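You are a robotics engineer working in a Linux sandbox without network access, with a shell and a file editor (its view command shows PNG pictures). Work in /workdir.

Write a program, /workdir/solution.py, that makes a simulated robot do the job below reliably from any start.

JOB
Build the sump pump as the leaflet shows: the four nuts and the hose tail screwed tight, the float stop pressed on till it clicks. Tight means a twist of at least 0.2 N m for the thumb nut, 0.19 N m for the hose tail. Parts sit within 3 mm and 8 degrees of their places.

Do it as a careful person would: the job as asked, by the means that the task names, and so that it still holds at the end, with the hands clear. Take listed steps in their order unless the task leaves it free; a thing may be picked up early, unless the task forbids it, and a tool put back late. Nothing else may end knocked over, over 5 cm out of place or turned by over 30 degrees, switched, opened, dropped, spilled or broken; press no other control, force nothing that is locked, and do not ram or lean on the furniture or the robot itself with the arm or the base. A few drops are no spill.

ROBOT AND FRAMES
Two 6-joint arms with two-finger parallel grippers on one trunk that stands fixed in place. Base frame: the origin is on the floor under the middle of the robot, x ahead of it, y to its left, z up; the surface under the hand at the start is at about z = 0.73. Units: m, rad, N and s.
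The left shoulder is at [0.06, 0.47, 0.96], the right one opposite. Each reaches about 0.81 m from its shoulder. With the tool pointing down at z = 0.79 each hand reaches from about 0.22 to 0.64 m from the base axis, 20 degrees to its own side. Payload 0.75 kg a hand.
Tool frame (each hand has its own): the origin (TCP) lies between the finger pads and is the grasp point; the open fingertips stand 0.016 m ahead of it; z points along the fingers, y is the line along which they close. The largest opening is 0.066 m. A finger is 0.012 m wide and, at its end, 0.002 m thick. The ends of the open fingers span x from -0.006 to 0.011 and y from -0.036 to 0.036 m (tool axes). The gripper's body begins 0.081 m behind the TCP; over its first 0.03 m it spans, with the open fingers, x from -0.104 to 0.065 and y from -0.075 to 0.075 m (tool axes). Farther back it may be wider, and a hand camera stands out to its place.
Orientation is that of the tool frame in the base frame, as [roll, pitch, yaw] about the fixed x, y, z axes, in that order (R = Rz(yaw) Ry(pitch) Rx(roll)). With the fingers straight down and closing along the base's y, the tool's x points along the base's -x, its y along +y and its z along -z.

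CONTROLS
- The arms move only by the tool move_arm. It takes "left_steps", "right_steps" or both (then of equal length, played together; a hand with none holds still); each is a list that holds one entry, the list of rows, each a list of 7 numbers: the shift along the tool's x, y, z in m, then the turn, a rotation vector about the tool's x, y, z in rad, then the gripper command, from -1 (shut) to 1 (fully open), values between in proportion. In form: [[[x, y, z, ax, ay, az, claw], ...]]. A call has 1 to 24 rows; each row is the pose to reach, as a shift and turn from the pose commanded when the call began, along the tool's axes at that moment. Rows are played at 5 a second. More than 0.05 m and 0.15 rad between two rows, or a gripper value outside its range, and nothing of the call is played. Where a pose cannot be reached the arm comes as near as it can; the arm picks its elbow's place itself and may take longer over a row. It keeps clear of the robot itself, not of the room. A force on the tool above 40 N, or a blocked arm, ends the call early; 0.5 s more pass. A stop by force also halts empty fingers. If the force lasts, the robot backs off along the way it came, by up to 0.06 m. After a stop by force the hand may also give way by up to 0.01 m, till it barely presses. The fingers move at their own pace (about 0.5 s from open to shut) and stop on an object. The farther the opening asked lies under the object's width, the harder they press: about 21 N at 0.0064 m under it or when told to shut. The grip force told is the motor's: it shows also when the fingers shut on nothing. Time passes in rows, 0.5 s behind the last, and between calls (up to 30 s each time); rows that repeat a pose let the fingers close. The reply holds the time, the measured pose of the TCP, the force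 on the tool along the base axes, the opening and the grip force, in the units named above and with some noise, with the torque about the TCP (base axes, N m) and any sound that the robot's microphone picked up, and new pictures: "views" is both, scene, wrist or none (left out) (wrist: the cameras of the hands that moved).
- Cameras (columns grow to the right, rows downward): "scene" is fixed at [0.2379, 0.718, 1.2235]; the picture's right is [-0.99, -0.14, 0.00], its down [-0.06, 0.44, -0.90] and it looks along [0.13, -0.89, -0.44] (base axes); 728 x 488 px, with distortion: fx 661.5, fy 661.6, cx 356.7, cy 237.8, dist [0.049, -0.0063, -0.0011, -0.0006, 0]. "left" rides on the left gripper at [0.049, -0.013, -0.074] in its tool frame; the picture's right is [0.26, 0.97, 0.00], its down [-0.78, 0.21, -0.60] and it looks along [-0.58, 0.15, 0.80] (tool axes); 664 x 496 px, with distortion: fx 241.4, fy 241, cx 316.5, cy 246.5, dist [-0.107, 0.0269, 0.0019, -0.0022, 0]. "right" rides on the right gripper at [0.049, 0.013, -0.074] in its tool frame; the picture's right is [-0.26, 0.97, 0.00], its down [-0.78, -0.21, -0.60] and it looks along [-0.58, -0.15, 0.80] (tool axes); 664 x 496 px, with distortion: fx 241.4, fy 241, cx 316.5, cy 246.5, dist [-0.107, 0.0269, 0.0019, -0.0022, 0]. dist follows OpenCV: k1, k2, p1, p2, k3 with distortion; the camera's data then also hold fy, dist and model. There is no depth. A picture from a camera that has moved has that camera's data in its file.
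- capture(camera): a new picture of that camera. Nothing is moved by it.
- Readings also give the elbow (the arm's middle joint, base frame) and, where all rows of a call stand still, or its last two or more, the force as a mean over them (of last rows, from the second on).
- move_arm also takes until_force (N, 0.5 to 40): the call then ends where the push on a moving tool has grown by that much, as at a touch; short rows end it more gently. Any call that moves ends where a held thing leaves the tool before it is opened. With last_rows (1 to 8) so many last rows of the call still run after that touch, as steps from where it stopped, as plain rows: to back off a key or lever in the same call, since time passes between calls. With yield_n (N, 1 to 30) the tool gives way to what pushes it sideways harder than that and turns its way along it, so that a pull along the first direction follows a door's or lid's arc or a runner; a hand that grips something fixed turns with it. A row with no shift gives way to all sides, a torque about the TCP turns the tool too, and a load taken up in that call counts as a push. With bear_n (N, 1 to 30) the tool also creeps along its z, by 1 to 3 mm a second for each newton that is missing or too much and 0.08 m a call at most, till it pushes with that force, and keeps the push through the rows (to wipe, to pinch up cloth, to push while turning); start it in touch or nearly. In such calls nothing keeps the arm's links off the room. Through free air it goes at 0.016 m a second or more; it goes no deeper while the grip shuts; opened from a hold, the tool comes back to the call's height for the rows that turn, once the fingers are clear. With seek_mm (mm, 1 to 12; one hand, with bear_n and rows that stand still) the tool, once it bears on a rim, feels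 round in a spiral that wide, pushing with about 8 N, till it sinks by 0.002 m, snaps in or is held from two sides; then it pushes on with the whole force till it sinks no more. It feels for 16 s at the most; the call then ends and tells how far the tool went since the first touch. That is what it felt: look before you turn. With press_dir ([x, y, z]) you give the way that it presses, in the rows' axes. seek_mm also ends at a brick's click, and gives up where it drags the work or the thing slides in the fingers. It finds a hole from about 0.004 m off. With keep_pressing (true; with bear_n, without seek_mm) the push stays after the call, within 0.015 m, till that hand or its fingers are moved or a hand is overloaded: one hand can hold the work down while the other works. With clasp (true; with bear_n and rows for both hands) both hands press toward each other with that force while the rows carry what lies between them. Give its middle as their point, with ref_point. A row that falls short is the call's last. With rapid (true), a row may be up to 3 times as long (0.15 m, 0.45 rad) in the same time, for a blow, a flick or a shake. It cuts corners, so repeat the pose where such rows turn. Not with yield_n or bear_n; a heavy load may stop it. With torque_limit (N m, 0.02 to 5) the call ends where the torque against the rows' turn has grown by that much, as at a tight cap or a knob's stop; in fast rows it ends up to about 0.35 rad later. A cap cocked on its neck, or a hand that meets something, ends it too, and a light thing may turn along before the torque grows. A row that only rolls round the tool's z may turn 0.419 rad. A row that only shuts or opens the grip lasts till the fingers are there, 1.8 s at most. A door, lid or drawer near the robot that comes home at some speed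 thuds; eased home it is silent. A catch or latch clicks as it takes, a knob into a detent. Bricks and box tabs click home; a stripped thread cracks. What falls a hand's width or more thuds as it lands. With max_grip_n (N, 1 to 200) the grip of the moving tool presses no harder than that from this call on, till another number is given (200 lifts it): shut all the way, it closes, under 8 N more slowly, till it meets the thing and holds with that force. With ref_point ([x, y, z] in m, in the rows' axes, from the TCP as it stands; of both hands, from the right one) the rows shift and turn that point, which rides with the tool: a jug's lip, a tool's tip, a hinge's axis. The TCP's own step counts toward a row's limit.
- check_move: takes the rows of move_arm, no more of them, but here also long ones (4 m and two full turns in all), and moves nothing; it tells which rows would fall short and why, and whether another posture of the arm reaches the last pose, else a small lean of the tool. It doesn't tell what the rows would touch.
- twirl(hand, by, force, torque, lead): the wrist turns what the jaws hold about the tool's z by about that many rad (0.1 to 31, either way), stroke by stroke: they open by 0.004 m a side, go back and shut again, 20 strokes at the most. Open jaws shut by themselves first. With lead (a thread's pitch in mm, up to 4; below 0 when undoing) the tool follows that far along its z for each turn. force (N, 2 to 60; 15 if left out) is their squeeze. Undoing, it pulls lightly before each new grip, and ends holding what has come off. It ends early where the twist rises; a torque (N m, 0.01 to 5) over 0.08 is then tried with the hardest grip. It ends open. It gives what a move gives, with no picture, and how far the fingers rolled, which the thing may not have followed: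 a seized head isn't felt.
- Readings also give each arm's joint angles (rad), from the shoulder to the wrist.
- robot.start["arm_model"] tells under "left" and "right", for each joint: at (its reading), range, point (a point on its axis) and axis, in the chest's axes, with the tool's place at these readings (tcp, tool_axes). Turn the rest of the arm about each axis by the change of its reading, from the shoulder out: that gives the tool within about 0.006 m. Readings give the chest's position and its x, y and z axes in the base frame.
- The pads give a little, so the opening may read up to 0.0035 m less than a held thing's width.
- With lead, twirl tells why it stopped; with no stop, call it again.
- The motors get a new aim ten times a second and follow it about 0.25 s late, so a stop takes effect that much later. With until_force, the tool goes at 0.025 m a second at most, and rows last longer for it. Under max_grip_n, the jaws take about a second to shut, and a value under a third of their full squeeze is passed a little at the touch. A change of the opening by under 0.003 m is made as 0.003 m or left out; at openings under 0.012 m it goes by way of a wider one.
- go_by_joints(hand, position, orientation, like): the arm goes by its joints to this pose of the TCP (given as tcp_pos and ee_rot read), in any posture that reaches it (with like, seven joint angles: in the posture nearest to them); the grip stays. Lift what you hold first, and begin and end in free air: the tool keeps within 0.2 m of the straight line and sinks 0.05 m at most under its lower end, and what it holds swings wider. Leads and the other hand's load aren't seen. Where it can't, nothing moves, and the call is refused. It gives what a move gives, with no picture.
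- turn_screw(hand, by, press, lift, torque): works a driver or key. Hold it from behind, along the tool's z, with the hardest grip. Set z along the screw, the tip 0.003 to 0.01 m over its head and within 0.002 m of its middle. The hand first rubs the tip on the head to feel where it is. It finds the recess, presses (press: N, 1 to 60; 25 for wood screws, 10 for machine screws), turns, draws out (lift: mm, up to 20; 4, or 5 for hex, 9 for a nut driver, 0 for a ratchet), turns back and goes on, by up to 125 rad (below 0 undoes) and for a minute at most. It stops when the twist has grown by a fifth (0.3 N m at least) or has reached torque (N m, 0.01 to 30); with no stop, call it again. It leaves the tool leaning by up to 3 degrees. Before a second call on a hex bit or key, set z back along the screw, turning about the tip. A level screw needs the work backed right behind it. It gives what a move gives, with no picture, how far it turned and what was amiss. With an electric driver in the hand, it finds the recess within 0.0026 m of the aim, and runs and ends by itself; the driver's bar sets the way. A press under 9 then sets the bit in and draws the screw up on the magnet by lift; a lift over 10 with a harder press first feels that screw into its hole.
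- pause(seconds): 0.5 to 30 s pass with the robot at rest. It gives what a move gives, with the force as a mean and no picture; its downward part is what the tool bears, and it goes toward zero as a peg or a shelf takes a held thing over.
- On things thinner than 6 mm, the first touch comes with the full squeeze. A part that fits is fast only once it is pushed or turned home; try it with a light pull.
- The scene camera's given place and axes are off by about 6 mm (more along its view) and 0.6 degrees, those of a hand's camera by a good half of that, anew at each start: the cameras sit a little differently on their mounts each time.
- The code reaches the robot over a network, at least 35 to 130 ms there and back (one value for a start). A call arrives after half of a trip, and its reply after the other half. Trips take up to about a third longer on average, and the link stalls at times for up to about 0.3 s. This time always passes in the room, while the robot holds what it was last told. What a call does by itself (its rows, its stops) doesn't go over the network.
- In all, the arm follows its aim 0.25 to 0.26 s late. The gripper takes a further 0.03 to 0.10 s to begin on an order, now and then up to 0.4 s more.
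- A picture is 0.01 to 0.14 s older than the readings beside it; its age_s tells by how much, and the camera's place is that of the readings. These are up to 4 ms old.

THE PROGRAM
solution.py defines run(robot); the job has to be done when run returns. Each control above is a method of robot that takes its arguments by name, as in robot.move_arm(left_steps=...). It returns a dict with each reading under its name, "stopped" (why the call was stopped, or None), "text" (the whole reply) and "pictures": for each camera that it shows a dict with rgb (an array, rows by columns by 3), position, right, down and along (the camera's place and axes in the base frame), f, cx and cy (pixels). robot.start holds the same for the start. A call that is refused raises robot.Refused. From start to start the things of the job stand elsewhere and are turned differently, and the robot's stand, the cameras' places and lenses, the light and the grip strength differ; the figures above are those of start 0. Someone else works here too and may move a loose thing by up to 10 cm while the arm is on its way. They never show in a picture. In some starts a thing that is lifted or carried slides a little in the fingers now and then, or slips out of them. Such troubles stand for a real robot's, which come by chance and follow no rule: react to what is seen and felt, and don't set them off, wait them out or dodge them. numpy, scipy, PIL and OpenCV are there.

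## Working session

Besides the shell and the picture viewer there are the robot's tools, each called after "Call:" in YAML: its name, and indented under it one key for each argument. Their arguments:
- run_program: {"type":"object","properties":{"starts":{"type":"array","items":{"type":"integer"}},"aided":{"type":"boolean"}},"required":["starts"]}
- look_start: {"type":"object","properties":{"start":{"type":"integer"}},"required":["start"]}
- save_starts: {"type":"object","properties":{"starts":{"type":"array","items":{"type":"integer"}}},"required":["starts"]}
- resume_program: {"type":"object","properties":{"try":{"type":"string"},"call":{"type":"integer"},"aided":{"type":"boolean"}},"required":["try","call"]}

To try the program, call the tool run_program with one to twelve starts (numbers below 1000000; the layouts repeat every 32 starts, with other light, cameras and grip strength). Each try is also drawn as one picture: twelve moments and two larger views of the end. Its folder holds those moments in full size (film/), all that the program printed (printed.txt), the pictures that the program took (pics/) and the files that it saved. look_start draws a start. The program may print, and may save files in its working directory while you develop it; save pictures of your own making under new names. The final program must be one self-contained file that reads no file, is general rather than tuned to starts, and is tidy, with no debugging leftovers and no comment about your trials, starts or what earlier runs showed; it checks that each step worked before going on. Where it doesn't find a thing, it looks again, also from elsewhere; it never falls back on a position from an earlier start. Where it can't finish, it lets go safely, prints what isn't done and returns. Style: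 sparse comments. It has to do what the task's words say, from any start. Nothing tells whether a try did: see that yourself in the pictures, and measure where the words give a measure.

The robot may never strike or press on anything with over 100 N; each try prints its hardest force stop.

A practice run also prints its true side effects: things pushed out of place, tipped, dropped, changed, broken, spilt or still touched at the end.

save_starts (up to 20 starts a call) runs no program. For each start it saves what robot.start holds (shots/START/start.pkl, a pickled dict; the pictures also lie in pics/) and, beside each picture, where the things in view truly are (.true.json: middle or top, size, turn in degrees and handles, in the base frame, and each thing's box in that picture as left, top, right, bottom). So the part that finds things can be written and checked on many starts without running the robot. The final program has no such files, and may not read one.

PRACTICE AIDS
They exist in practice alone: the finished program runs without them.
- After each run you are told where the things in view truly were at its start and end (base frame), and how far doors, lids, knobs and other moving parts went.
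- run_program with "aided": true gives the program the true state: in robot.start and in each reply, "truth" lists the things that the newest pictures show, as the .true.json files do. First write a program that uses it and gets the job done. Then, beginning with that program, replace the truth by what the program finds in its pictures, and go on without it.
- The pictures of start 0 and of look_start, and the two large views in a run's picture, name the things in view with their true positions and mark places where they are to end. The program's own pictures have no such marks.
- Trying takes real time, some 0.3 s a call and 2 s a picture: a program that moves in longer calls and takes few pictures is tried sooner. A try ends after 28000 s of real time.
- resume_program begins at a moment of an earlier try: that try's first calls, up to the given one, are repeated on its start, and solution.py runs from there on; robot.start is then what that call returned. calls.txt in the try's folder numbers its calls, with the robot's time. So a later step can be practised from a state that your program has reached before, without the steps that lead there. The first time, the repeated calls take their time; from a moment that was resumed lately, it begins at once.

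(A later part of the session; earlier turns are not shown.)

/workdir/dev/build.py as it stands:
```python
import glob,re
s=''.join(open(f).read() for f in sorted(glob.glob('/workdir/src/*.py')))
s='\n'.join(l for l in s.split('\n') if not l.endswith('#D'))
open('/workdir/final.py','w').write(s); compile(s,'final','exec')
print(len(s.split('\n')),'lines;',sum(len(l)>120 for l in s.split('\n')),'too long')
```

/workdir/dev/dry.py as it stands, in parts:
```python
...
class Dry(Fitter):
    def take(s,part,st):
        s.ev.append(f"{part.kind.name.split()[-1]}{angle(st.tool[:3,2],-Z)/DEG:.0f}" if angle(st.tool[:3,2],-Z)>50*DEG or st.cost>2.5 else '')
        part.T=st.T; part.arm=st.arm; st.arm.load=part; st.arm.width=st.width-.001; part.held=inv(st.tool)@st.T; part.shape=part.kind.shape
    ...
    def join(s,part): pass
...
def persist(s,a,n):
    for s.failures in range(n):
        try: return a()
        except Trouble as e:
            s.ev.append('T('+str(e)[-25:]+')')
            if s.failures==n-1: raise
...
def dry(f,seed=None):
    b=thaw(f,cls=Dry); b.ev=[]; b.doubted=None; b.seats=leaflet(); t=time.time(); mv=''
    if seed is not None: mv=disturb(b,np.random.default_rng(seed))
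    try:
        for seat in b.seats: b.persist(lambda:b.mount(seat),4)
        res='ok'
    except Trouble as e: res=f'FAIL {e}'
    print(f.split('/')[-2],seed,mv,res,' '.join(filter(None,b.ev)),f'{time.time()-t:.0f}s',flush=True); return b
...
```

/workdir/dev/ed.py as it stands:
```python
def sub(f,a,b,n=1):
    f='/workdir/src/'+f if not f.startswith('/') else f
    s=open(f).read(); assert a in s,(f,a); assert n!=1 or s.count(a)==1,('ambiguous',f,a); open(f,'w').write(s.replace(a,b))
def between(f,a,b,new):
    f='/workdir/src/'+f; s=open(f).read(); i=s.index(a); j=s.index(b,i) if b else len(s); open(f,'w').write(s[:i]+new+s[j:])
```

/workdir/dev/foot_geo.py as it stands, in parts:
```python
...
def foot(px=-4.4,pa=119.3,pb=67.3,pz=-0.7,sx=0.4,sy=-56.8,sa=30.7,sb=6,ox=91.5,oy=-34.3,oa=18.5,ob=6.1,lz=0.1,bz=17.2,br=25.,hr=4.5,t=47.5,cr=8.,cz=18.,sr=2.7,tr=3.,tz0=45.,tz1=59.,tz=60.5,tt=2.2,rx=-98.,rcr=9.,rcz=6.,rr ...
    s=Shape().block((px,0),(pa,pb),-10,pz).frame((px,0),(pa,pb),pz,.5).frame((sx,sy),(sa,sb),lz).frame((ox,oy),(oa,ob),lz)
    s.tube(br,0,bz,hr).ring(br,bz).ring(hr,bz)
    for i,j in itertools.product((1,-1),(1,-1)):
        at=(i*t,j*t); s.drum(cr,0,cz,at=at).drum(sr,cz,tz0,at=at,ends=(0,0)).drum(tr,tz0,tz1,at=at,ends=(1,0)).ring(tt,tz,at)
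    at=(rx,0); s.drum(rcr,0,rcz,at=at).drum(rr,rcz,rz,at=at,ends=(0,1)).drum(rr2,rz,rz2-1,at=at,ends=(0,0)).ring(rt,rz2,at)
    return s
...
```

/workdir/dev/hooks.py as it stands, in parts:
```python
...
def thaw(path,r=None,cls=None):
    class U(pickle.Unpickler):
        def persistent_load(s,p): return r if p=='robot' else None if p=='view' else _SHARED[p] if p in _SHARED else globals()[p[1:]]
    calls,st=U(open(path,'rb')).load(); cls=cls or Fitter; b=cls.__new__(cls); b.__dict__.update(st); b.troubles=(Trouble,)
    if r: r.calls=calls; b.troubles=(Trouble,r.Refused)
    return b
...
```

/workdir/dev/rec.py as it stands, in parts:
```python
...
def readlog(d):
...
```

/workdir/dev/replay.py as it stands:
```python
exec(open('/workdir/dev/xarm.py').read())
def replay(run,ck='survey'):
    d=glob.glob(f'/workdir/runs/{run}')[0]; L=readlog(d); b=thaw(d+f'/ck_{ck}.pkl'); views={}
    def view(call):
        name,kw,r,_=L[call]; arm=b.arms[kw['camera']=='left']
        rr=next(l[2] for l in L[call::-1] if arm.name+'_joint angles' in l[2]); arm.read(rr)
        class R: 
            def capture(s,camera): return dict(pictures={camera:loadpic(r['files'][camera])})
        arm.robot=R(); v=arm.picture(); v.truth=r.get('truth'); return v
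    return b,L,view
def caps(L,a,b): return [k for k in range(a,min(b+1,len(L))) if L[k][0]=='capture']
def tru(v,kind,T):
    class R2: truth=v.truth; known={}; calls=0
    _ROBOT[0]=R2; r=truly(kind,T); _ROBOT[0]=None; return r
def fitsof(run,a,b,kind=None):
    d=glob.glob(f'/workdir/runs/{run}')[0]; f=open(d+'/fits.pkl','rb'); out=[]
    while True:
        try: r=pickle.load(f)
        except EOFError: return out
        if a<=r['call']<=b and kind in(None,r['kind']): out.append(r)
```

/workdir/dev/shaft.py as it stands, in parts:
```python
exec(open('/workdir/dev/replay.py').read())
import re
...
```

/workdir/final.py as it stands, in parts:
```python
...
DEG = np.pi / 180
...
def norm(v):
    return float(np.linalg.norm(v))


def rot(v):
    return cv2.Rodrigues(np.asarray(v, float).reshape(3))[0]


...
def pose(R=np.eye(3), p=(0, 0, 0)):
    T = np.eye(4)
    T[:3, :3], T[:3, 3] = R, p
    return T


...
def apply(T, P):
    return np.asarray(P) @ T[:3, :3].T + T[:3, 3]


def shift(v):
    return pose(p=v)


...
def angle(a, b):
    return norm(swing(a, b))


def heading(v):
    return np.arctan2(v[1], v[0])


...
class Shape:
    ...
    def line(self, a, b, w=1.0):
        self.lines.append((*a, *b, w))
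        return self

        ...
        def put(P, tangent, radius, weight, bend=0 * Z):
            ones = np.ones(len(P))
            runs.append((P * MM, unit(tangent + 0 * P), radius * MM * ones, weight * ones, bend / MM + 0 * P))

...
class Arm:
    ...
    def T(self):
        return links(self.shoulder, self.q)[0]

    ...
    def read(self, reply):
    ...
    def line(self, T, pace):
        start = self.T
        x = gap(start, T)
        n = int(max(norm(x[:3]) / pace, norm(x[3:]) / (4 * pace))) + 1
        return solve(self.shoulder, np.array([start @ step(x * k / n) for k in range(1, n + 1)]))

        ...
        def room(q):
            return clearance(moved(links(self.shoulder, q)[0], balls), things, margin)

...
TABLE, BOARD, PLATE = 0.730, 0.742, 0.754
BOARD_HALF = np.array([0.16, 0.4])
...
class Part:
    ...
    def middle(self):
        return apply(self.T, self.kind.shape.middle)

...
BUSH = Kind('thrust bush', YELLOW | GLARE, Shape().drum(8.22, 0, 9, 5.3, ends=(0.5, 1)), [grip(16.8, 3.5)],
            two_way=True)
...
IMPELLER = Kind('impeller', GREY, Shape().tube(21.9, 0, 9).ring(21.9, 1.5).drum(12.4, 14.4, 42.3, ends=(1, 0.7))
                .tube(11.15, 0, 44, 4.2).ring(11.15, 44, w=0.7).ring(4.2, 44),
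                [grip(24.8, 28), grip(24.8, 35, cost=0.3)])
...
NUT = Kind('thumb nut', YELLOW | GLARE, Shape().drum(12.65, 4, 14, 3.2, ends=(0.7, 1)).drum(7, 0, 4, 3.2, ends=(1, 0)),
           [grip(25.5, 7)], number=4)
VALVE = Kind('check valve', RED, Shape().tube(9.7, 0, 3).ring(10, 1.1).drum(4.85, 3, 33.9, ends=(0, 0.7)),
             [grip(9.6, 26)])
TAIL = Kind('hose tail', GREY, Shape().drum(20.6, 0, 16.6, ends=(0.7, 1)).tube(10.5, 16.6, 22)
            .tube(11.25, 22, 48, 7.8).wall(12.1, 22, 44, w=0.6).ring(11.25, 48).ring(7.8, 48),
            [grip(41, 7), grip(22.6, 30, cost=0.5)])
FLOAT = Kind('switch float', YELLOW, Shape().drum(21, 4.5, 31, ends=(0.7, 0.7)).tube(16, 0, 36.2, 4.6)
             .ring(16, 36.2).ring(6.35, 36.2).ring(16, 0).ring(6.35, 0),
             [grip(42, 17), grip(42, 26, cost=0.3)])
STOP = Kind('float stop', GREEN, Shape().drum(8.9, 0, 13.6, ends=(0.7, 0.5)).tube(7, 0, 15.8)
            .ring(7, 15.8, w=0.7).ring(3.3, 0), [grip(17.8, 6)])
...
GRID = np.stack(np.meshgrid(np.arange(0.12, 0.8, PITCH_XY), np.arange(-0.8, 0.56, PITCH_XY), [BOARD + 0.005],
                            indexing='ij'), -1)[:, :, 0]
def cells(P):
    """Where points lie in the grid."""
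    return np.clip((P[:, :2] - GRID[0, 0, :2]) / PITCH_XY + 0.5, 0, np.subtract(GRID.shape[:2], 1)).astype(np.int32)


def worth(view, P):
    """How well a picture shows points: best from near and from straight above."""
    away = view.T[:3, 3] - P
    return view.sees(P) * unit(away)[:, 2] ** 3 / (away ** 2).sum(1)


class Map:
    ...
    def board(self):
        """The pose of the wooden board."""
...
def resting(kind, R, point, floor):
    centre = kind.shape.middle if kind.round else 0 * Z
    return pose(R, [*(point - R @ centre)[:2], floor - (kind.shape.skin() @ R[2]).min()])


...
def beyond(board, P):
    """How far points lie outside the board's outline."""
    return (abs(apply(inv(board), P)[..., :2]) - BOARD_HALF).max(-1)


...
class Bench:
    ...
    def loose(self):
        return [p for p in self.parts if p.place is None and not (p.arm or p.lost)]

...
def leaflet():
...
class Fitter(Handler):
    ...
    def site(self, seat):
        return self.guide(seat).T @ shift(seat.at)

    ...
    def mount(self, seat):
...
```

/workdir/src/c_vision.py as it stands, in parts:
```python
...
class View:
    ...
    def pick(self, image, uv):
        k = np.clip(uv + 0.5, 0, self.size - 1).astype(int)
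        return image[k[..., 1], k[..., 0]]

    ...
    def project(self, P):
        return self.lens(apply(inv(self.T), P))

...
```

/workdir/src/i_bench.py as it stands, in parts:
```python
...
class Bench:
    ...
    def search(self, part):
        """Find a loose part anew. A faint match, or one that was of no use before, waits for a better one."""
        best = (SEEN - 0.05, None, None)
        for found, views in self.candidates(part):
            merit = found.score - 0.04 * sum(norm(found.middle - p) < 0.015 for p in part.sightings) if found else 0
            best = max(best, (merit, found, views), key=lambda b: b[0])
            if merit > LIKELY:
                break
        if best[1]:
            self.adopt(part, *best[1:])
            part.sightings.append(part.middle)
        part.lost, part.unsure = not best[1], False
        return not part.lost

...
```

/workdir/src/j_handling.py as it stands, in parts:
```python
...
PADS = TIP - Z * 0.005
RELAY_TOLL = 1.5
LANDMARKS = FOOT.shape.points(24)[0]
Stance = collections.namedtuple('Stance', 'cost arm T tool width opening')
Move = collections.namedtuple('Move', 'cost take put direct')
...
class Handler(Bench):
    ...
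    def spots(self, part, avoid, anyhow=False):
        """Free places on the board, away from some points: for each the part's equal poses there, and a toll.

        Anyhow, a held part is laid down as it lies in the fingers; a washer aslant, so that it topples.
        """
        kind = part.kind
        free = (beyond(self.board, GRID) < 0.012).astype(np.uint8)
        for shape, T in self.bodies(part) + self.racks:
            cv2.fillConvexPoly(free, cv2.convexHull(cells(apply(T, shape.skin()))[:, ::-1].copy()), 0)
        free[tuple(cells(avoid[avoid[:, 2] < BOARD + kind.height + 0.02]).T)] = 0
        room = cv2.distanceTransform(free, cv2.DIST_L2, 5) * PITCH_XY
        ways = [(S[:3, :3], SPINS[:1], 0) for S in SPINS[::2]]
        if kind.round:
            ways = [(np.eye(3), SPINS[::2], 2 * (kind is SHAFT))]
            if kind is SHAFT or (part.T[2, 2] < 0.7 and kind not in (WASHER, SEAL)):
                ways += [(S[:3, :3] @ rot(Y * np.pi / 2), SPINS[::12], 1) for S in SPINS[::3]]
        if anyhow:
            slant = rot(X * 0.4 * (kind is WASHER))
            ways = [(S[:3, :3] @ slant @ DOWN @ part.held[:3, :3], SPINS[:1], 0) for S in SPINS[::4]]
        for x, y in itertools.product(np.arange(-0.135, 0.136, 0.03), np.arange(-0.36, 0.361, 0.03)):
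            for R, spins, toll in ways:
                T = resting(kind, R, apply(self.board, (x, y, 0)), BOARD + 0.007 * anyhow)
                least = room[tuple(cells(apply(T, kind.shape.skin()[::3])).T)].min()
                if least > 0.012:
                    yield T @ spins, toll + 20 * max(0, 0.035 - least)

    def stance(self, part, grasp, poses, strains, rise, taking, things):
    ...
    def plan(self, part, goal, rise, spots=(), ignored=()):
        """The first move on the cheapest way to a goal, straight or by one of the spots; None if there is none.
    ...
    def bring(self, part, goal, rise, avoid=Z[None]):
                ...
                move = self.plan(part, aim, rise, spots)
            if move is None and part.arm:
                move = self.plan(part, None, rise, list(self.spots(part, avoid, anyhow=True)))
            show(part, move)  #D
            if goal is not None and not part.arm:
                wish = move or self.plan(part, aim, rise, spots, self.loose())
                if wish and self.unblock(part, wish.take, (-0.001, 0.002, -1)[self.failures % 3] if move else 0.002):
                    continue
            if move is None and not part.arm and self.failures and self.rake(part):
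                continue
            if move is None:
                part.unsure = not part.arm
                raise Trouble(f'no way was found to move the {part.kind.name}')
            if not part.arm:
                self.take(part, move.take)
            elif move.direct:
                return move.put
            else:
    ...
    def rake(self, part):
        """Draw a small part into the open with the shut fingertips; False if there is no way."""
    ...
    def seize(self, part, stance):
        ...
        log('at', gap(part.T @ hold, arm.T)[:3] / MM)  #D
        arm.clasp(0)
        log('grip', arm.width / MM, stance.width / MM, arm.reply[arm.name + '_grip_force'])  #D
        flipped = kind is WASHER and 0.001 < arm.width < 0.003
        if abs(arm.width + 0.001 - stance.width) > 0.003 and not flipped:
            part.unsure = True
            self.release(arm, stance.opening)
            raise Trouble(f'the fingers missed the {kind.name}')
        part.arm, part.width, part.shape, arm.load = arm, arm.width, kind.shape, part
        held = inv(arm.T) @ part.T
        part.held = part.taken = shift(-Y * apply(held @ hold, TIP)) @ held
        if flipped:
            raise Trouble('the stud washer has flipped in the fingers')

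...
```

```bash
cd /workdir/runs/048_start204; cat > /workdir/dev/mont.py <<'EOF'
import sys,glob,cv2,numpy as np
run=sys.argv[1]; ims=[]
for a in sys.argv[2:]:
    f=glob.glob(f'/workdir/runs/{run}/pics/{int(a):03d}_*.png')[0]; im=cv2.imread(f)
    im=cv2.resize(im[:380,80:560],None,fx=0.85,fy=0.85); cv2.putText(im,a,(5,20),0,0.7,(0,255,255),2); ims.append(im)
while len(ims)%3: ims.append(ims[0]*0)
cv2.imwrite('/tmp/m.png',np.vstack([np.hstack(ims[i:i+3]) for i in range(0,len(ims),3)]))
EOF
python3 /workdir/dev/mont.py 048_start204 953 956 962 964 975 1020 1030 1036 1038; awk '$1>=860 && $1<=972' calls.txt | tr '\n' ';' | sed 's/ s move_arm/m/g; s/ s capture/C/g'
```

```text
860 1331.6C;861 1337.7m;862 1337.8C;863 1340.4m;864 1341.6m;865 1342.8m;866 1343.8m;867 1345.1m;868 1345.9m;869 1346.9m;870 1348.7m;871 1350.5m;872 1350.6C;873 1354.0m;874 1354.0C;875 1356.3m;876 1357.1m;877 1357.3C;878 1358.8m;879 1359.6m;880 1360.5m;881 1361.7m;882 1364.3m;883 1364.4C;884 1366.4m;885 1366.4C;886 1368.9m;887 1370.1m;888 1371.0m;889 1372.2m;890 1373.6m;891 1374.4m;892 1375.6m;893 1377.4m;894 1379.2m;895 1379.2C;896 1386.0m;897 1386.1C;898 1388.2m;899 1388.2C;900 1389.7m;901 1390.5m;902 1391.3m;903 1392.5m;904 1395.1m;905 1395.2C;906 1397.3m;907 1397.3C;908 1400.0m;909 1401.2m;910 1402.2m;911 1403.4m;912 1404.5m;913 1406.2m;914 1406.9m;915 1408.1m;916 1409.9m;917 1411.7m;918 1411.8C;919 1415.4m;920 1415.5C;921 1417.8m;922 1417.8C;923 1419.3m;924 1420.5m;925 1423.1m;926 1423.2C;927 1426.8m;928 1426.8C;929 1429.5m;930 1430.7m;931 1431.7m;932 1432.6m;933 1434.0m;934 1434.8m;935 1435.8m;936 1437.6m;937 1439.4m;938 1439.5C;939 1441.8m;940 1441.9C;941 1444.2m;942 1444.2C;943 1445.7m;944 1446.5m;945 1447.3m;946 1448.5m;947 1451.1m;948 1451.2C;949 1454.4m;950 1454.5C;951 1457.1m;952 1458.3m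;953 1459.3m;954 1460.3m;955 1461.7m;956 1462.4m;957 1463.6m;958 1465.2m;959 1466.8m;960 1466.9C;961 1475.0m;962 1475.1C;963 1476.4m;964 1479.0m;965 1480.6m;966 1485.0m;967 1485.7m;968 1486.7m;969 1488.5m;970 1490.3m;971 1492.6m;972 1492.6C;
```

View /tmp/m.png

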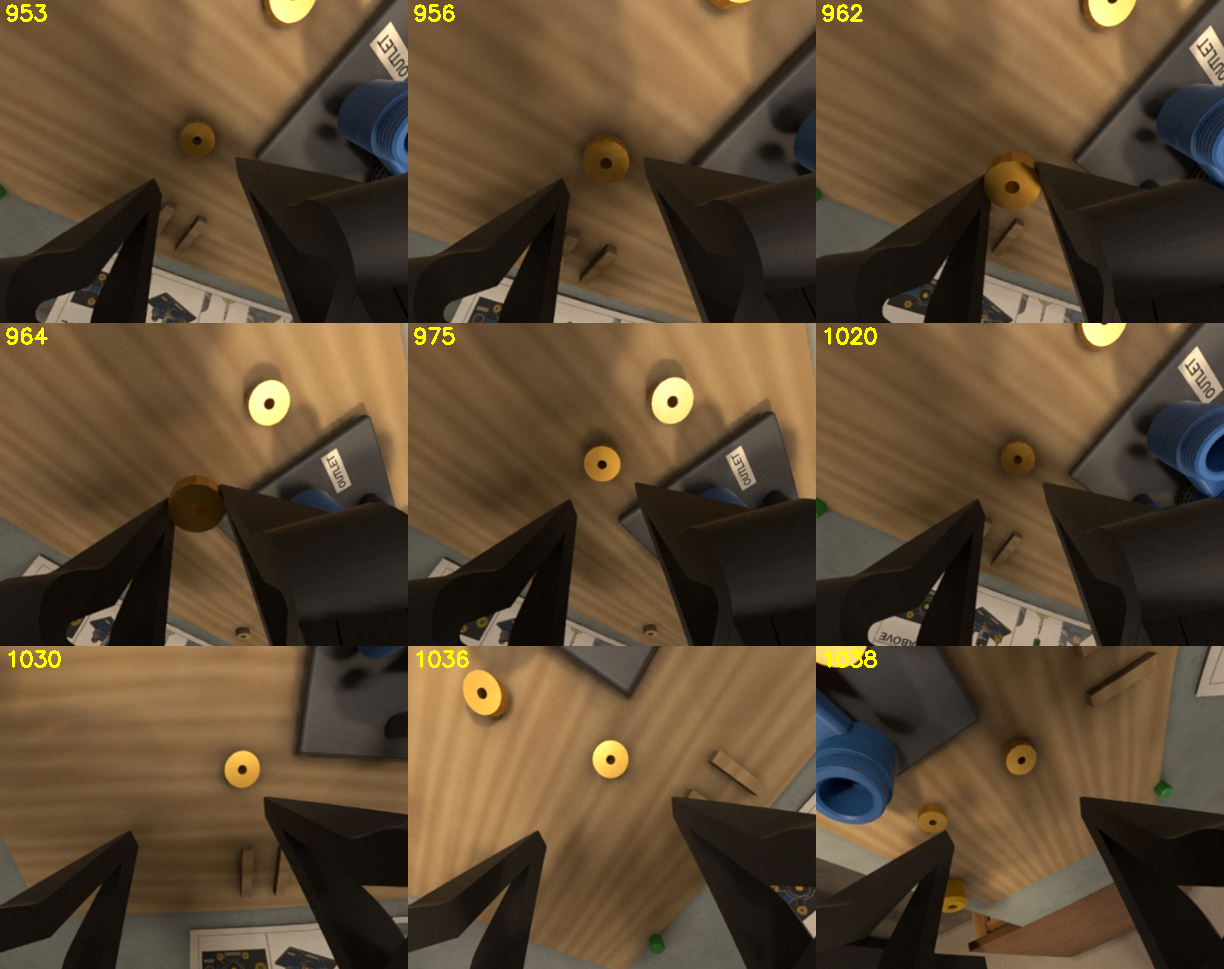

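```bash
cd /workdir; cat dev/dry.py; cat src/d_kin.py; ls shots | head -50 | tr '\n' ' '; ls runs | grep -E "start(12|44|76|108|140|172)$"
```

```text
exec(open('/workdir/dev/xarm.py').read())
VERBOSE[0]=False
class Dry(Fitter):
    def take(s,part,st):
        s.ev.append(f"{part.kind.name.split()[-1]}{angle(st.tool[:3,2],-Z)/DEG:.0f}" if angle(st.tool[:3,2],-Z)>50*DEG or st.cost>2.5 else '')
        part.T=st.T; part.arm=st.arm; st.arm.load=part; st.arm.width=st.width-.001; part.held=inv(st.tool)@st.T; part.shape=part.kind.shape
    def drop(s,part,T): part.arm.load=None; part.arm=part.held=None; part.T=T
    def set_down(s,part,st): s.ev.append('R'+part.kind.name.split()[-1]); s.drop(part,st.T); part.relays+=1
    def insert(s,part,st,seat,rise):
        T=s.site(seat)@pose((inv(s.site(seat))@st.T)[:3,:3]); s.drop(part,T); part.place=inv(s.foot.T)@T; seat.part=part
    def search(s,part): part.unsure=False; return not part.lost
    def tighten(s,seat): WR and s.wrench(seat)
    def press(s,seat): pass
    def join(s,part): pass
    def check(s,*a): pass
    def recover(s): s.ev.append('T')
WR=False
_ROBOT0=type('R',(),dict(calls=0))
Fitter.persist0=Fitter.persist
def persist(s,a,n):
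    for s.failures in range(n):
        try: return a()
        except Trouble as e:
            s.ev.append('T('+str(e)[-25:]+')')
            if s.failures==n-1: raise
Dry.persist=persist
Dry.rake=lambda s,p:False
def layouts():
    out={}
    for f in sorted(glob.glob('/workdir/runs/04[1-9]*/ck_near.pkl')+glob.glob('/workdir/runs/05*/ck_near.pkl')): out[int(f.split('start')[1].split('/')[0])%32]=f
    return out
def disturb(b,rng):
    for _ in range(200):
        p=rng.choice([p for p in b.loose() if p.T[2,2]>.99]); d=rot(Z*rng.uniform(0,6.3))@X*rng.uniform(.03,.1)
        T=shift(d)@p.T@pose(rot(Z*rng.uniform(-.5,.5))); T[2,3]=BOARD
        if beyond(b.board,T[:3,3])<-.01 and clearance(skin_balls(p.kind.shape,T),b.bodies(p)+b.racks)>.003 and min(norm((T[:3,3]-a.shoulder)[:2]) for a in b.arms)<.74:
            p.T=T; p.shape=p.kind.shape; return p.kind.name
def dry(f,seed=None):
    b=thaw(f,cls=Dry); b.ev=[]; b.doubted=None; b.seats=leaflet(); t=time.time(); mv=''
    if seed is not None: mv=disturb(b,np.random.default_rng(seed))
    try:
        for seat in b.seats: b.persist(lambda:b.mount(seat),4)
        res='ok'
    except Trouble as e: res=f'FAIL {e}'
    print(f.split('/')[-2],seed,mv,res,' '.join(filter(None,b.ev)),f'{time.time()-t:.0f}s',flush=True); return b
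if __name__=='__main__':
    L=layouts(); 
    for k in (map(int,sys.argv[2:]) if sys.argv[2:] else sorted(L)):
        for seed in eval(sys.argv[1]):
            if k in L: dry(L[k],None if seed is None else seed*32+k)


# ---------------------------------------------------------------- kinematics

UPPER, CRANK, FORE, HAND = 0.30585, 0.19596, 0.3, 0.1997
LOW = np.array([-2.98, -1.74, CRANK + 0.27, -2.98, 0.25, -2.98])
HIGH = np.array([2.98, 1.2217, 3.03, 2.98, 2.12, 2.98])
SPARE = np.array([0.05, 0.02, 0.13, 0.1, 0.05, 0.1])
DOWN = np.diag([-1.0, 1, -1])


def links(shoulder, q):
    """The tool's pose, and a point on each joint's axis with that axis."""
    R0 = rot(Z * q[0])
    R2 = R0 @ rot(Y * (q[1] + q[2]))
    R3 = R2 @ rot(Z * q[3])
    R5 = R3 @ rot(Y * q[4]) @ rot(Z * q[5])
    elbow = shoulder + UPPER * R0 @ [np.sin(q[1] + CRANK), 0, np.cos(q[1] + CRANK)]
    wrist = elbow + FORE * R2[:, 2]
    points = np.array([shoulder, shoulder, elbow, wrist, wrist, wrist])
    axes = np.array([Z, R0[:, 1], R0[:, 1], R2[:, 2], R3[:, 1], R5[:, 2]])
    return pose(R5, wrist + HAND * R5[:, 2]), points, axes


def jacobian(shoulder, q, point):
    _, points, axes = links(shoulder, q)
    return np.c_[np.cross(axes, point - points), axes].T


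def solve(shoulder, T):
    """The joint angles for tool poses, elbow up; NaN where the arm is too short."""
    x, y, z = np.moveaxis(T[..., :3, 3] - HAND * T[..., :3, 2] - shoulder, -1, 0)
    c = (x * x + y * y + z * z - UPPER ** 2 - FORE ** 2) / (2 * UPPER * FORE)
    yaw, bend = np.arctan2(y, x), np.arccos(np.where(abs(c) < 1, c, np.nan))
    lean = np.arctan2(np.hypot(x, y), z) - np.arctan2(FORE * np.sin(bend), UPPER + FORE * c)
    cy, sy, cp, sp = np.cos(yaw), np.sin(yaw), np.cos(lean + bend), np.sin(lean + bend)
    forearm = np.stack([cy * cp, sy * cp, -sp, -sy, cy, 0 * c, cy * sp, sy * sp, cp], -1)
    M = forearm.reshape(*np.shape(c), 3, 3) @ T[..., :3, :3]
    return np.stack([yaw, lean - CRANK, bend + CRANK, np.arctan2(M[..., 1, 2], M[..., 0, 2]),
                     np.arccos(np.clip(M[..., 2, 2], -1, 1)), np.arctan2(M[..., 2, 1], -M[..., 2, 0])], -1)


def strain(shoulder, T, spare=0):
    """How awkward tool poses are; infinite near a joint's limit, a straight elbow or a straight wrist."""
    q = solve(shoulder, T)
    inside = ((q > LOW + spare * SPARE) & (q < HIGH - spare * SPARE)).all(-1)
    _, _, elbow, twist, wrist, roll = np.moveaxis(abs(q), -1, 0)
    cost = 2 * np.maximum(0, 0.8 - elbow) + 0.15 * twist + np.maximum(0, 0.5 - wrist)
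    return np.where(inside, cost + 0.05 * roll + 0.4 * np.maximum(0, roll - 2.2), np.inf)
0 1 10 11 12 13 14 15 16 17 18 19 2 20 21 22 23 24 25 26 27 28 29 3 30 31 32 33 34 35 4 5 6 7 8 9 040_start12
041_start44
043_start76
045_start108
046_start140
047_start172
```

```bash
cd /workdir; export OMP_NUM_THREADS=1 OPENBLAS_NUM_THREADS=1; cat > /tmp/d204.py <<'EOF'
src=open('/workdir/dev/dry.py').read().split("if __name__")[0]; exec(src)
for run in ('047_start172','046_start140','045_start108'):
  for dx,dy in ((0,0),(0.003,0),(0,0.003),(0.003,-.003)):
    b=thaw(f'/workdir/runs/{run}/ck_near.pkl',cls=Dry); b.ev=[]; b.doubted=None; b.seats=leaflet()
    if not dx+dy: print('foot',b.foot.T[:3,3],heading(b.foot.T[:3,0])/DEG,[(p.kind.name,(p.middle[:2]*1e3).round().tolist()) for p in b.loose() if p.kind in(NUT,TAIL,STOP,FLOAT,VALVE)])
    b.foot.T=pose(rot(Z*-94*DEG),(0.4687+dx,-0.010+dy,PLATE)); t=time.time()
    try:
        for seat in b.seats[:15]: b.persist(lambda:b.mount(seat),4); b.ev.append('|' if seat.kind is NUT else '')
        res='ok'
    except Trouble as e: res=f'FAIL {e}'
    print(run,res,' '.join(filter(None,b.ev)),f'{time.time()-t:.0f}s',flush=True)
  break
EOF
python3 /tmp/d204.py
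```

```text
Traceback (most recent call last):
  File "/tmp/d204.py", line 1, in <module>
    src=open('/workdir/dev/dry.py').read().split("if __name__")[0]; exec(src)
                                                                    ~~~~^^^^^
  File "<string>", line 1, in <module>
  File "<string>", line 1, in <module>
  File "<string>", line 5, in <module>
  File "/workdir/dev/mont.py", line 2, in <module>
    run=sys.argv[1]; ims=[]
        ~~~~~~~~^^^
IndexError: list index out of range
```

```bash
cd /workdir; export OMP_NUM_THREADS=1 OPENBLAS_NUM_THREADS=1; cat > dev/mont.py <<'EOF'
import cv2,numpy as np
from PIL import Image
def zoom(im,box,s=2):
    x0,y0,x1,y1=box; return cv2.resize(np.asarray(im)[y0:y1,x0:x1],None,fx=s,fy=s,interpolation=cv2.INTER_CUBIC)
def mont(ims,path,cols=3):
    ims=[np.asarray(i) for i in ims]; h=max(i.shape[0] for i in ims); w=max(i.shape[1] for i in ims)
    out=np.zeros((h*((len(ims)+cols-1)//cols),w*cols,3),np.uint8)
    for k,i in enumerate(ims): out[k//cols*h:k//cols*h+i.shape[0],k%cols*w:k%cols*w+i.shape[1]]=i[...,:3]
    Image.fromarray(out).save(path)
EOF
python3 /tmp/d204.py
```

```text
foot [ 0.47 -0.01  0.75] -95.15849336624161 [('switch float', [359.0, -278.0]), ('check valve', [465.0, 381.0]), ('float stop', [675.0, -323.0]), ('thumb nut', [535.0, -175.0]), ('thumb nut', [369.0, -170.0]), ('thumb nut', [475.0, -144.0]), ('thumb nut', [444.0, -214.0]), ('hose tail', [347.0, 170.0])]
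047_start172 ok Rcasing Rwasher | | Rnut | | 31s
047_start172 ok Rcasing Rwasher | | Rnut | | 31s
047_start172 ok Rcasing Rwasher | | Rnut | | 30s
foot [ 0.47 -0.01  0.75] -95.15849336624161 [('switch float', [359.0, -278.0]), ('check valve', [465.0, 381.0]), ('float stop', [675.0, -323.0]), ('thumb nut', [535.0, -175.0]), ('thumb nut', [369.0, -170.0]), ('thumb nut', [475.0, -144.0]), ('thumb nut', [444.0, -214.0]), ('hose tail', [347.0, 170.0])]
047_start172 ok Rcasing Rwasher | | Rnut | | 31s
```

```bash
cd /workdir; export OMP_NUM_THREADS=1 OPENBLAS_NUM_THREADS=1; cat > /tmp/d204.py <<'EOF'
src=open('/workdir/dev/dry.py').read().split("if __name__")[0]; exec(src)
run='047_start172'
b=thaw(f'/workdir/runs/{run}/ck_near.pkl',cls=Dry); b.ev=[]; b.doubted=None; b.seats=leaflet()
b.foot.T=pose(rot(Z*-94*DEG),(0.4687,-0.010,PLATE)); t=time.time()
for seat in b.seats[:13]: b.persist(lambda:b.mount(seat),4)
pickle.dump([(p.kind.name,p.T,p.place) for p in b.parts],open('/tmp/s204.pkl','wb'))
def show(part,m):
    print(part.kind.name,(part.middle*1e3).round(),m and (round(m.cost,1),m.direct,m.put.arm.name,round(m.put.cost,1),(m.put.T[:3,3]*1e3).round(),round(angle(m.put.tool[:3,2],-Z)/DEG), m.take and round(m.take.cost,1)))
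print([(p.middle*1e3).round() for p in b.loose() if p.kind is NUT])
for seat in b.seats[13:15]: print(b.site(seat)[:3,3]); b.persist(lambda:b.mount(seat),4)
EOF
python3 /tmp/d204.py; grep -n "def show" -A6 dev/hooks.py
```

```text
[array([ 535., -175.,  749.]), array([ 475., -144.,  749.])]
[0.52 0.03 0.81]
thumb nut [ 475. -144.  749.] (np.float64(5.1), np.False_, 'right', np.float64(0.0), array([ 383., -144.,  742.]), 0, np.float64(0.1))
thumb nut [ 475. -144.  749.] (np.float64(5.0), np.False_, 'right', np.float64(0.0), array([ 383., -144.,  742.]), 0, None)
thumb nut [ 383. -144.  749.] (np.float64(1.6), np.True_, 'left', np.float64(0.1), array([519.,  34., 809.]), 36, np.float64(0.6))
thumb nut [ 383. -144.  749.] (np.float64(0.1), np.True_, 'left', np.float64(0.1), array([519.,  34., 809.]), 36, None)
[ 0.42 -0.05  0.81]
thumb nut [ 535. -175.  749.] (np.float64(0.2), np.True_, 'right', np.float64(0.2), array([419., -54., 809.]), 0, np.float64(0.0))
thumb nut [ 535. -175.  749.] (np.float64(0.2), np.True_, 'right', np.float64(0.2), array([419., -54., 809.]), 0, None)
25:def show(part,m):
26-    def st(s): return '-' if s is None else f"{s.arm.name} {s.cost:.1f} at {_fmt(s.T[:3,3]*1e3)} grasp {angle((inv(s.T)@s.tool)[:3,2],-Z)/DEG:.0f} lean {angle(s.tool[:3,2],-Z)/DEG:.0f} w {s.width*1e3:.0f}"
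27-    log('PLAN',part.kind.name,None if m is None else f"{m.cost:.1f} {'direct' if m.direct else 'relay'} take {st(m.take)} put {st(m.put)}")
28-KINDS={k.name:k for k in list(globals().values()) if isinstance(k,Kind)}
29-_SHARED={**{'S'+n:k.shape for n,k in KINDS.items()},**{'R'+n:k.racked for n,k in KINDS.items() if k.rack},**{'K'+n:k for n,k in KINDS.items()}}
30-_IDS={id(v):k for k,v in _SHARED.items()}
31-class _P(pickle.Pickler):
```

```bash
cd /workdir; export OMP_NUM_THREADS=1 OPENBLAS_NUM_THREADS=1; ls runs | grep 047 | tr '\n' ' '; cat > /tmp/tab.py <<'EOF'
exec(open('/workdir/dev/replay.py').read())
ims=[]
for run in sorted(glob.glob('/workdir/runs/04[67]_*'))[::2]:
    run=run.split('/')[-1]
    try: b,L,view=replay(run,'survey')
    except Exception as e: print(run,e); continue
    C=caps(L,0,75); vs=[view(c) for c in C]
    u,v=np.meshgrid(np.arange(-0.30,-0.12,0.001),np.arange(-0.25,0.25,0.001),indexing='ij')
    P=apply(b.board,np.c_[u.ravel(),v.ravel(),np.full(u.size,TABLE-BOARD)]); acc=np.zeros((len(P),3)); tot=np.zeros(len(P))+1e-9
    for w in vs:
        k=worth(w,P)**3; acc+=k[:,None]*w.pick(w.rgb,w.project(P)); tot+=k
    im=np.ascontiguousarray(np.clip(acc/tot[:,None]*1.4,0,255).reshape(*u.shape,3).astype(np.uint8))
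    for d in (140,110,80): cv2.line(im,(0,d),(15,d),(255,0,0),1)
    cv2.putText(im,f'{run[-3:]} x={b.board[0,3]:.3f}',(20,14),0,0.5,(255,255,0),1); ims.append(im)
mont(ims,'/tmp/m.png',2)
EOF
python3 /tmp/tab.py
```

```text
047_start113 047_start161 047_start162 047_start164 047_start165 047_start172 047_start174 047_start175 047_start183 047_start184 047_start187 047_start191 
```

View /tmp/m.png

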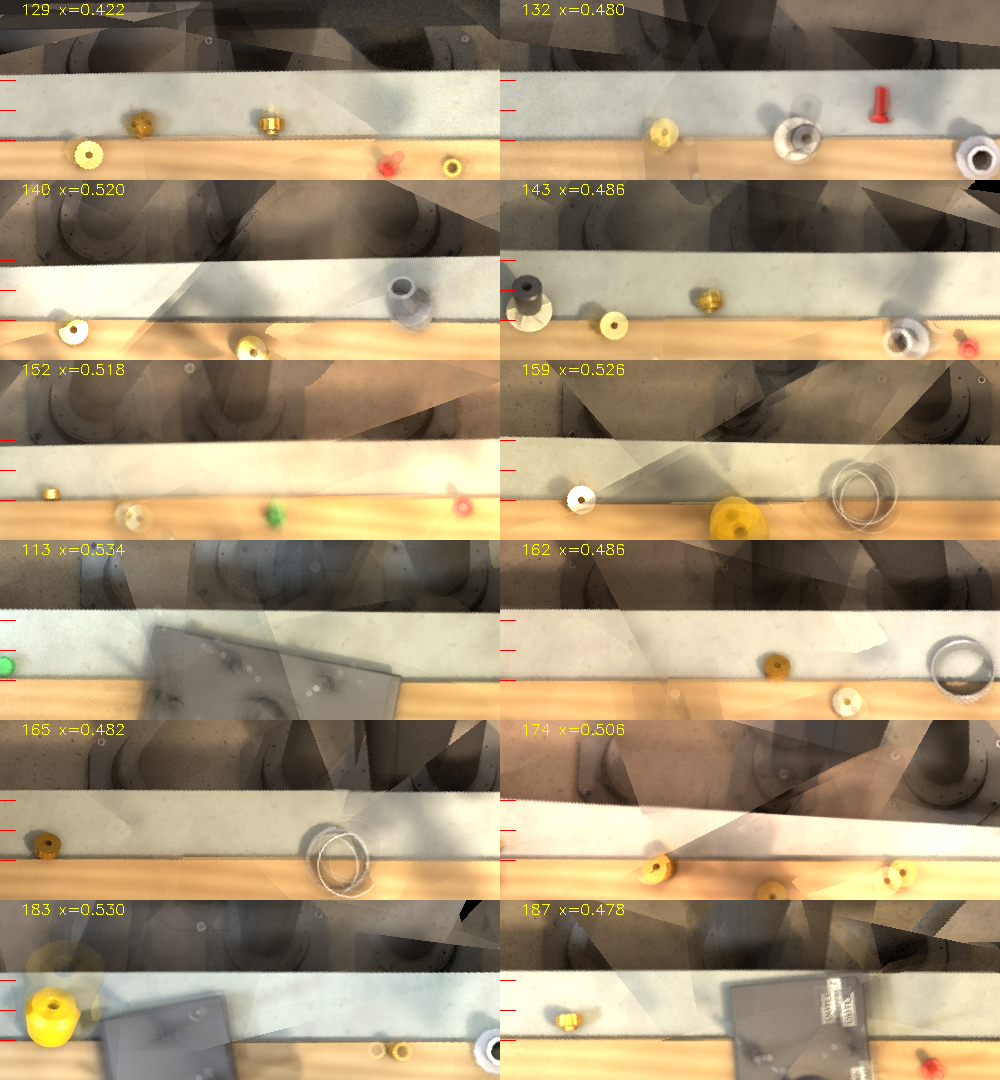

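```bash
cd /workdir; export OMP_NUM_THREADS=1 OPENBLAS_NUM_THREADS=1; cat > /tmp/d204.py <<'EOF'
src=open('/workdir/dev/dry.py').read().split("if __name__")[0]; exec(src)
run='047_start172'
b=thaw(f'/workdir/runs/{run}/ck_near.pkl',cls=Dry); b.ev=[]; b.doubted=None; b.seats=leaflet()
b.foot.T=pose(rot(Z*-94*DEG),(0.4687,-0.010,PLATE)); t=time.time()
for seat in b.seats[:13]: b.persist(lambda:b.mount(seat),4)
A,B=[p for p in b.loose() if p.kind is NUT]
def show(part,m):
    print('  ',part.kind.name,(part.middle*1e3).round(),m and (round(m.cost,1),m.direct,m.put.arm.name,round(m.put.cost,1),(m.put.T[:3,3]*1e3).round(),round(angle(m.put.tool[:3,2],-Z)/DEG), m.take and round(m.take.cost,1)))
seat=b.seats[13]; board=b.board.copy()
for d in ((0,0),(0.004,0),(0.004,0.006),(0.004,-0.006),(0.008,0)):
    b.board=shift((*d,0))@board; seat.part=None; print(d)
    for p,xy in ((A,(0.538,-0.178)),(B,(0.447,-0.217))): p.T=shift((*xy,BOARD)); p.place=None; p.relays=0
    try: b.persist(lambda:b.mount(seat),2)
    except Trouble as e: print(e)
EOF
python3 /tmp/d204.py | grep -v None
```

```text
(0, 0)
   thumb nut [ 538. -178.  749.] (np.float64(3.5), np.False_, 'right', np.float64(0.0), array([ 383., -144.,  742.]), 0, np.float64(0.0))
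   thumb nut [ 383. -144.  749.] (np.float64(1.6), np.True_, 'left', np.float64(0.1), array([519.,  34., 809.]), 36, np.float64(0.6))
(0.004, 0)
   thumb nut [ 538. -178.  749.] (np.float64(3.6), np.False_, 'right', np.float64(0.0), array([ 387., -144.,  742.]), 0, np.float64(0.0))
   thumb nut [ 387. -144.  749.] (np.float64(1.7), np.True_, 'left', np.float64(0.1), array([519.,  34., 809.]), 36, np.float64(0.7))
(0.004, 0.006)
   thumb nut [ 538. -178.  749.] (np.float64(14.4), np.False_, 'right', np.float64(0.0), array([ 416., -168.,  742.]), 0, np.float64(0.0))
   thumb nut [ 416. -168.  749.] (np.float64(15.9), np.False_, 'right', np.float64(0.0), array([ 416., -168.,  742.]), 0, np.float64(0.0))
   thumb nut [ 416. -168.  749.] (np.float64(17.4), np.False_, 'right', np.float64(0.0), array([ 416., -168.,  742.]), 0, np.float64(0.0))
no way was found to move the thumb nut
(0.004, -0.006)
   thumb nut [ 538. -178.  749.] (np.float64(3.4), np.False_, 'right', np.float64(0.0), array([ 387., -150.,  742.]), 0, np.float64(0.0))
   thumb nut [ 387. -150.  749.] (np.float64(1.4), np.True_, 'left', np.float64(0.1), array([519.,  34., 809.]), 36, np.float64(0.4))
(0.008, 0)
   thumb nut [ 538. -178.  749.] (np.float64(14.4), np.False_, 'right', np.float64(0.0), array([ 510., -176.,  742.]), 0, np.float64(0.0))
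   thumb nut [ 510. -176.  749.] (np.float64(15.9), np.False_, 'right', np.float64(0.0), array([ 510., -176.,  742.]), 0, np.float64(0.0))
   thumb nut [ 510. -176.  749.] (np.float64(17.4), np.False_, 'right', np.float64(0.0), array([ 510., -176.,  742.]), 0, np.float64(0.0))
no way was found to move the thumb nut
```

```bash
cd /workdir; export OMP_NUM_THREADS=1 OPENBLAS_NUM_THREADS=1; python3 - <<'EOF'
exec(open('dev/ed.py').read())
J='j_handling.py'; I='i_bench.py'
sub(J,'''        """Free places on the board, away from some points: for each the part's equal poses there, and a toll.

        Anyhow, a held part is laid down as it lies in the fingers; a washer aslant, so that it topples.
        """
        kind = part.kind
        free = (beyond(self.board, GRID) < 0.012).astype(np.uint8)
''','''        """Free places, away from some points: for each the part's equal poses there, and a toll.

        A small upright part may also stand on the table in front of the board, where both hands reach it.
        Anyhow, a held part is laid down as it lies in the fingers; a washer aslant, so that it topples.
        """
        kind, free = part.kind, np.ones(GRID.shape[:2], np.uint8)
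''')
sub(J,'''        for x, y in itertools.product(np.arange(-0.135, 0.136, 0.03), np.arange(-0.36, 0.361, 0.03)):
            for R, spins, toll in ways:
                T = resting(kind, R, apply(self.board, (x, y, 0)), BOARD + 0.007 * anyhow)
                least = room[tuple(cells(apply(T, kind.shape.skin()[::3])).T)].min()
                if least > 0.012:
                    yield T @ spins, toll + 20 * max(0, 0.035 - least)
''','''        places = itertools.product(np.arange(-0.135, 0.136, 0.03), np.arange(-0.36, 0.361, 0.03), [BOARD], ways)
        strip = np.arange(-0.15, 0.151, 0.03) if kind in STEADY and not anyhow else []
        places = [*places, *((-BOARD_HALF[0] - kind.radius - 0.012, y, TABLE, ways[0]) for y in strip)]
        for x, y, floor, (R, spins, toll) in places:
            T = resting(kind, R, apply(self.board, (x, y, 0)), floor + 0.007 * anyhow)
            skin = apply(T, kind.shape.skin()[::3])
            least = min(room[tuple(cells(skin).T)].min(), 0.012 + abs(beyond(self.board, skin).max()))
            if least > 0.012 and (floor == TABLE or beyond(self.board, skin).max() < 0):
                yield T @ spins, toll + 20 * max(0, 0.035 - least) + 80 * kind.radius * (floor == TABLE)
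''')
sub(J,"RELAY_TOLL = 1.5\n","RELAY_TOLL = 1.5\nSTEADY = BUSH, IMPELLER, NUT, VALVE, TAIL, FLOAT, STOP\n")
sub(J,'''            if move is None and not part.arm and self.failures and self.rake(part):
''','''            if not (move or part.arm) and self.failures and not self.plan(part, None, rise, spots) and self.rake(part):
''')
sub(I,'''            merit = found.score - 0.04 * sum(norm(found.middle - p) < 0.015 for p in part.sightings) if found else 0
''','''            seen = sum(norm(found.middle - p) < 0.015 for p in part.sightings) if found else 0
            merit = found.score - 0.04 * min(seen, 4) if found else 0
''')
sub(J,"part.arm, part.width, part.shape, arm.load = arm, arm.width, kind.shape, part","part.arm, part.width, part.shape, part.sightings, arm.load = arm, arm.width, kind.shape, [], part")
EOF
python3 dev/build.py; python3 /tmp/d204.py | grep -v None
```

```text
2381 lines; 0 too long
(0, 0)
   thumb nut [ 538. -178.  749.] (np.float64(3.3), np.False_, 'right', np.float64(0.0), array([ 333., -113.,  730.]), 0, np.float64(0.0))
   thumb nut [ 333. -113.  737.] (np.float64(0.8), np.True_, 'left', np.float64(0.1), array([519.,  34., 809.]), 24, np.float64(0.1))
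(0.004, 0)
   thumb nut [ 538. -178.  749.] (np.float64(3.3), np.False_, 'right', np.float64(0.0), array([ 337., -113.,  730.]), 0, np.float64(0.0))
   thumb nut [ 337. -113.  737.] (np.float64(0.8), np.True_, 'left', np.float64(0.1), array([519.,  34., 809.]), 24, np.float64(0.1))
(0.004, 0.006)
   thumb nut [ 538. -178.  749.] (np.float64(3.3), np.False_, 'right', np.float64(0.0), array([ 337., -107.,  730.]), 0, np.float64(0.0))
   thumb nut [ 337. -107.  737.] (np.float64(0.8), np.True_, 'left', np.float64(0.1), array([519.,  34., 809.]), 24, np.float64(0.1))
(0.004, -0.006)
   thumb nut [ 538. -178.  749.] (np.float64(3.3), np.False_, 'right', np.float64(0.0), array([338., -89., 730.]), 0, np.float64(0.0))
   thumb nut [338. -89. 737.] (np.float64(0.8), np.True_, 'left', np.float64(0.1), array([519.,  34., 809.]), 24, np.float64(0.1))
(0.008, 0)
   thumb nut [ 538. -178.  749.] (np.float64(3.3), np.False_, 'right', np.float64(0.0), array([342., -83., 730.]), 0, np.float64(0.0))
   thumb nut [342. -83. 737.] (np.float64(0.8), np.True_, 'left', np.float64(0.1), array([519.,  34., 809.]), 24, np.float64(0.1))
```

```bash
cd /workdir; export OMP_NUM_THREADS=1 OPENBLAS_NUM_THREADS=1; sed -i 's/+ 80 \* kind.radius \* (floor == TABLE)/+ (1 + 60 * kind.radius) * (floor == TABLE)/' src/j_handling.py; python3 dev/build.py; cat > /tmp/drift.py <<'EOF'
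exec(open('/workdir/dev/replay.py').read())
for d in sorted(glob.glob('/workdir/runs/04[4-7]_*')):
    try: L=readlog(d)
    except Exception: continue
    tr=[(k,t) for k,l in enumerate(L) for t in (l[2].get('truth') or []) if t.get('name')=='pump foot']
    if len(tr)<100: continue
    P=np.array([t['middle'][:2] for k,t in tr])*1e3; K=np.array([k for k,t in tr])
    dr=[l for l in open(d+'/log.txt') if 'DRAW' in l]
    steps=np.linalg.norm(np.diff(P,axis=0),axis=1); big=[(int(K[i+1]),np.round(P[i+1]-P[i]).astype(int).tolist()) for i in np.flatnonzero(steps>3.5)]
    print(d[-12:],round(norm(P[-1]-P[0])),dr[0].split('DRAW')[1].strip()[10:40] if dr else '',big)
EOF
python3 /tmp/drift.py
```

```text
2381 lines; 0 too longTraceback (most recent call last):
  File "/tmp/drift.py", line 7, in <module>
    P=np.array([t['middle'][:2] for k,t in tr])*1e3; K=np.array([k for k,t in tr])
                ~^^^^^^^^^^
KeyError: 'middle'
```

```bash
cd /workdir; export OMP_NUM_THREADS=1 OPENBLAS_NUM_THREADS=1; grep -n "def truly" -A14 dev/hooks.py; python3 - <<'EOF'
exec(open('/workdir/dev/replay.py').read())
L=readlog('/workdir/runs/047_start172'); print([t for l in L[:30] for t in (l[2].get('truth') or []) if t.get('name')=='pump foot'][:1])
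EOF
```

```text
52:def truly(kind,T):
53-    r=_ROBOT[0]
54-    if r is None or not r.truth: return ''
55-    lo,hi=kind.shape.bounds(); m=apply(T,(lo+hi)/2); c=[t for t in (r.truth if kind is None else r.known.values()) if t['name']==('stop' if kind is STOP and t['name']=='stop' else kind.name)]
56-    c=[t for t in r.truth if t['name'] in (kind.name,'stop'*(kind is STOP))] or c
57-    if not c: return ''
58-    t=min(c,key=lambda t:norm(m-t['centre'])); d=(m-t['centre'])*1e3
59-    return f"| err {d[0]:.1f},{d[1]:.1f},{d[2]:.1f} tilt {angle(T[:3,2],Z)/DEG:.1f}/{t['tilt']}"+('' if kind.round else f" yaw {heading(T[:3,0])/DEG:.0f}/{t['yaw']}")
60-PROBE=[()]
61-def probe(arm,q,half,opening,tight):
62-    for lim in PROBE[0] if tight else ():
63-        arm.clasp(opening); arm.play([q+np.r_[np.zeros(5),-half]],touching=True,rapid=True); arm.clasp(0)
64-        try: arm.play([q+np.r_[np.zeros(5),r] for r in np.linspace(-half,half,7)[1:]],touching=True,torque_limit=lim); hit=False
65-        except Trouble as e: hit=True
66-        log('PROBE',lim,hit,-arm.moment@arm.T[:3,2],'grip',arm.reply[arm.name+'_grip_force'],'roll',(arm.q[5]-q[5]+half)/DEG)
[{'name': 'pump foot', 'centre': [0.494, 0.006, 0.794], 'size': [0.24, 0.136, 0.105], 'yaw': -91.0, 'tilt': 0, 'foot_top_z': [0.742, 0.847]}]
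```

```bash
cd /workdir; export OMP_NUM_THREADS=1 OPENBLAS_NUM_THREADS=1; sed -i "s/t\['middle'\]/t['centre']/" /tmp/drift.py; python3 /tmp/drift.py | cut -c1-220
```

```text
044_start102 1 [-16.,16.,0.] 16.00 []
044_start103 1  []
044_start105 1  []
044_start112 16 [-8.,16.,0.] 8.00 [(63, [-6, 8])]
044_start113 0  []
044_start115 0  []
044_start117 37 [-32.,-16.,0.] 0.00 [(65, [-21, -15])]
044_start118 12 [-8.,-8.,0.] 0.00 []
044_start121 2  []
044_start122 2  []
/044_start96 1  []
/044_start99 0  []
045_start100 6 [-24.,-16.,0.] 0.00 []
045_start101 2  []
045_start108 4  []
045_start111 38 [-32.,-24.,0.] 0.00 [(67, [-23, -21])]
045_start119 16 [0.,-24.,0.] -8.00 [(65, [-5, -7])]
045_start120 19 [-16.,-16.,0.] 0.00 [(65, [-13, -11])]
045_start123 1  []
045_start124 1  []
045_start127 2 [-16.,16.,0.] 0.00 []
045_start145 0  []
/045_start97 22 [0.,24.,0.] 0.00 [(68, [3, 6]), (72, [2, 3]), (560, [-5, -2]), (562, [-12, -9]), (647, [-12, 7])]
/045_start98 34 [-24.,-32.,0.] -16.00 [(66, [-23, -19])]
046_start129 1 [-8.,16.,0.] 0.00 [] []
046_start130 40 [-32.,-24.,0.] -16.00 [] [(70, [-27, -17]), (77, [-3, -2])]
046_start132 12 [-24.,-16.,0.] 0.00 [] []
046_start133 1  []
046_start140 26 [-40.,0.,0.] 0.00 ['thumb nut' [(89, [-19, -11])]
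046_start142 43 [-24.,-32.,0.] 0.00 ['thumb nu [(90, [-22, -22]), (97, [-2, -3])]
046_start143 40 [-24.,-32.,0.] 8.00 [] [(66, [-20, -23]), (67, [-3, -3]), (71, [-2, -3])]
046_start151 40 [0.,-40.,0.] 0.00 ['switch flo [(92, [-11, -19]), (95, [2, -9]), (96, [3, -6])]
046_start152 25 [-16.,-16.,0.] 0.00 [] [(67, [-12, -11])]
046_start155 81  [(64, [-132, -5]), (142, [-4, 3]), (144, [23, -11]), (147, [-9, 26]), (148, [-3, -2]), (149, [-4, -4]), (150, [-5, -3]), (152, [7, 11]), (154, [11, 8]), (155, [14, 12]), (297, [5, -4]), (321, [25, 7])]
046_start159 38 [-32.,-24.,0.] -16.00 ['switch [(112, [-26, -18]), (113, [-3, -2])]
046_start177 0  []
047_start113 1  []
047_start161 0 [-8.,16.,0.] 0.00 [] []
047_start162 41 [-32.,-24.,0.] -16.00 [] [(70, [-25, -19])]
047_start164 13 [-24.,-16.,0.] 0.00 [] [(71, [-5, 1])]
047_start165 2  []
047_start172 26 [-40.,0.,0.] 0.00 ['thumb nut' [(94, [-19, -12])]
047_start174 41 [-32.,-24.,0.] 8.00 ['thumb nu [(93, [-27, -19])]
047_start175 39 [-32.,-24.,0.] 8.00 [] [(68, [-28, -20])]
047_start183 34 [0.,-40.,0.] 0.00 ['switch flo [(92, [-11, -19]), (93, [0, -9])]
047_start184 24 [-16.,-16.,0.] 0.00 [] [(66, [-13, -12])]
047_start187 0  []
047_start191 39 [-32.,-24.,0.] -16.00 ['switch [(118, [-26, -18])]
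```

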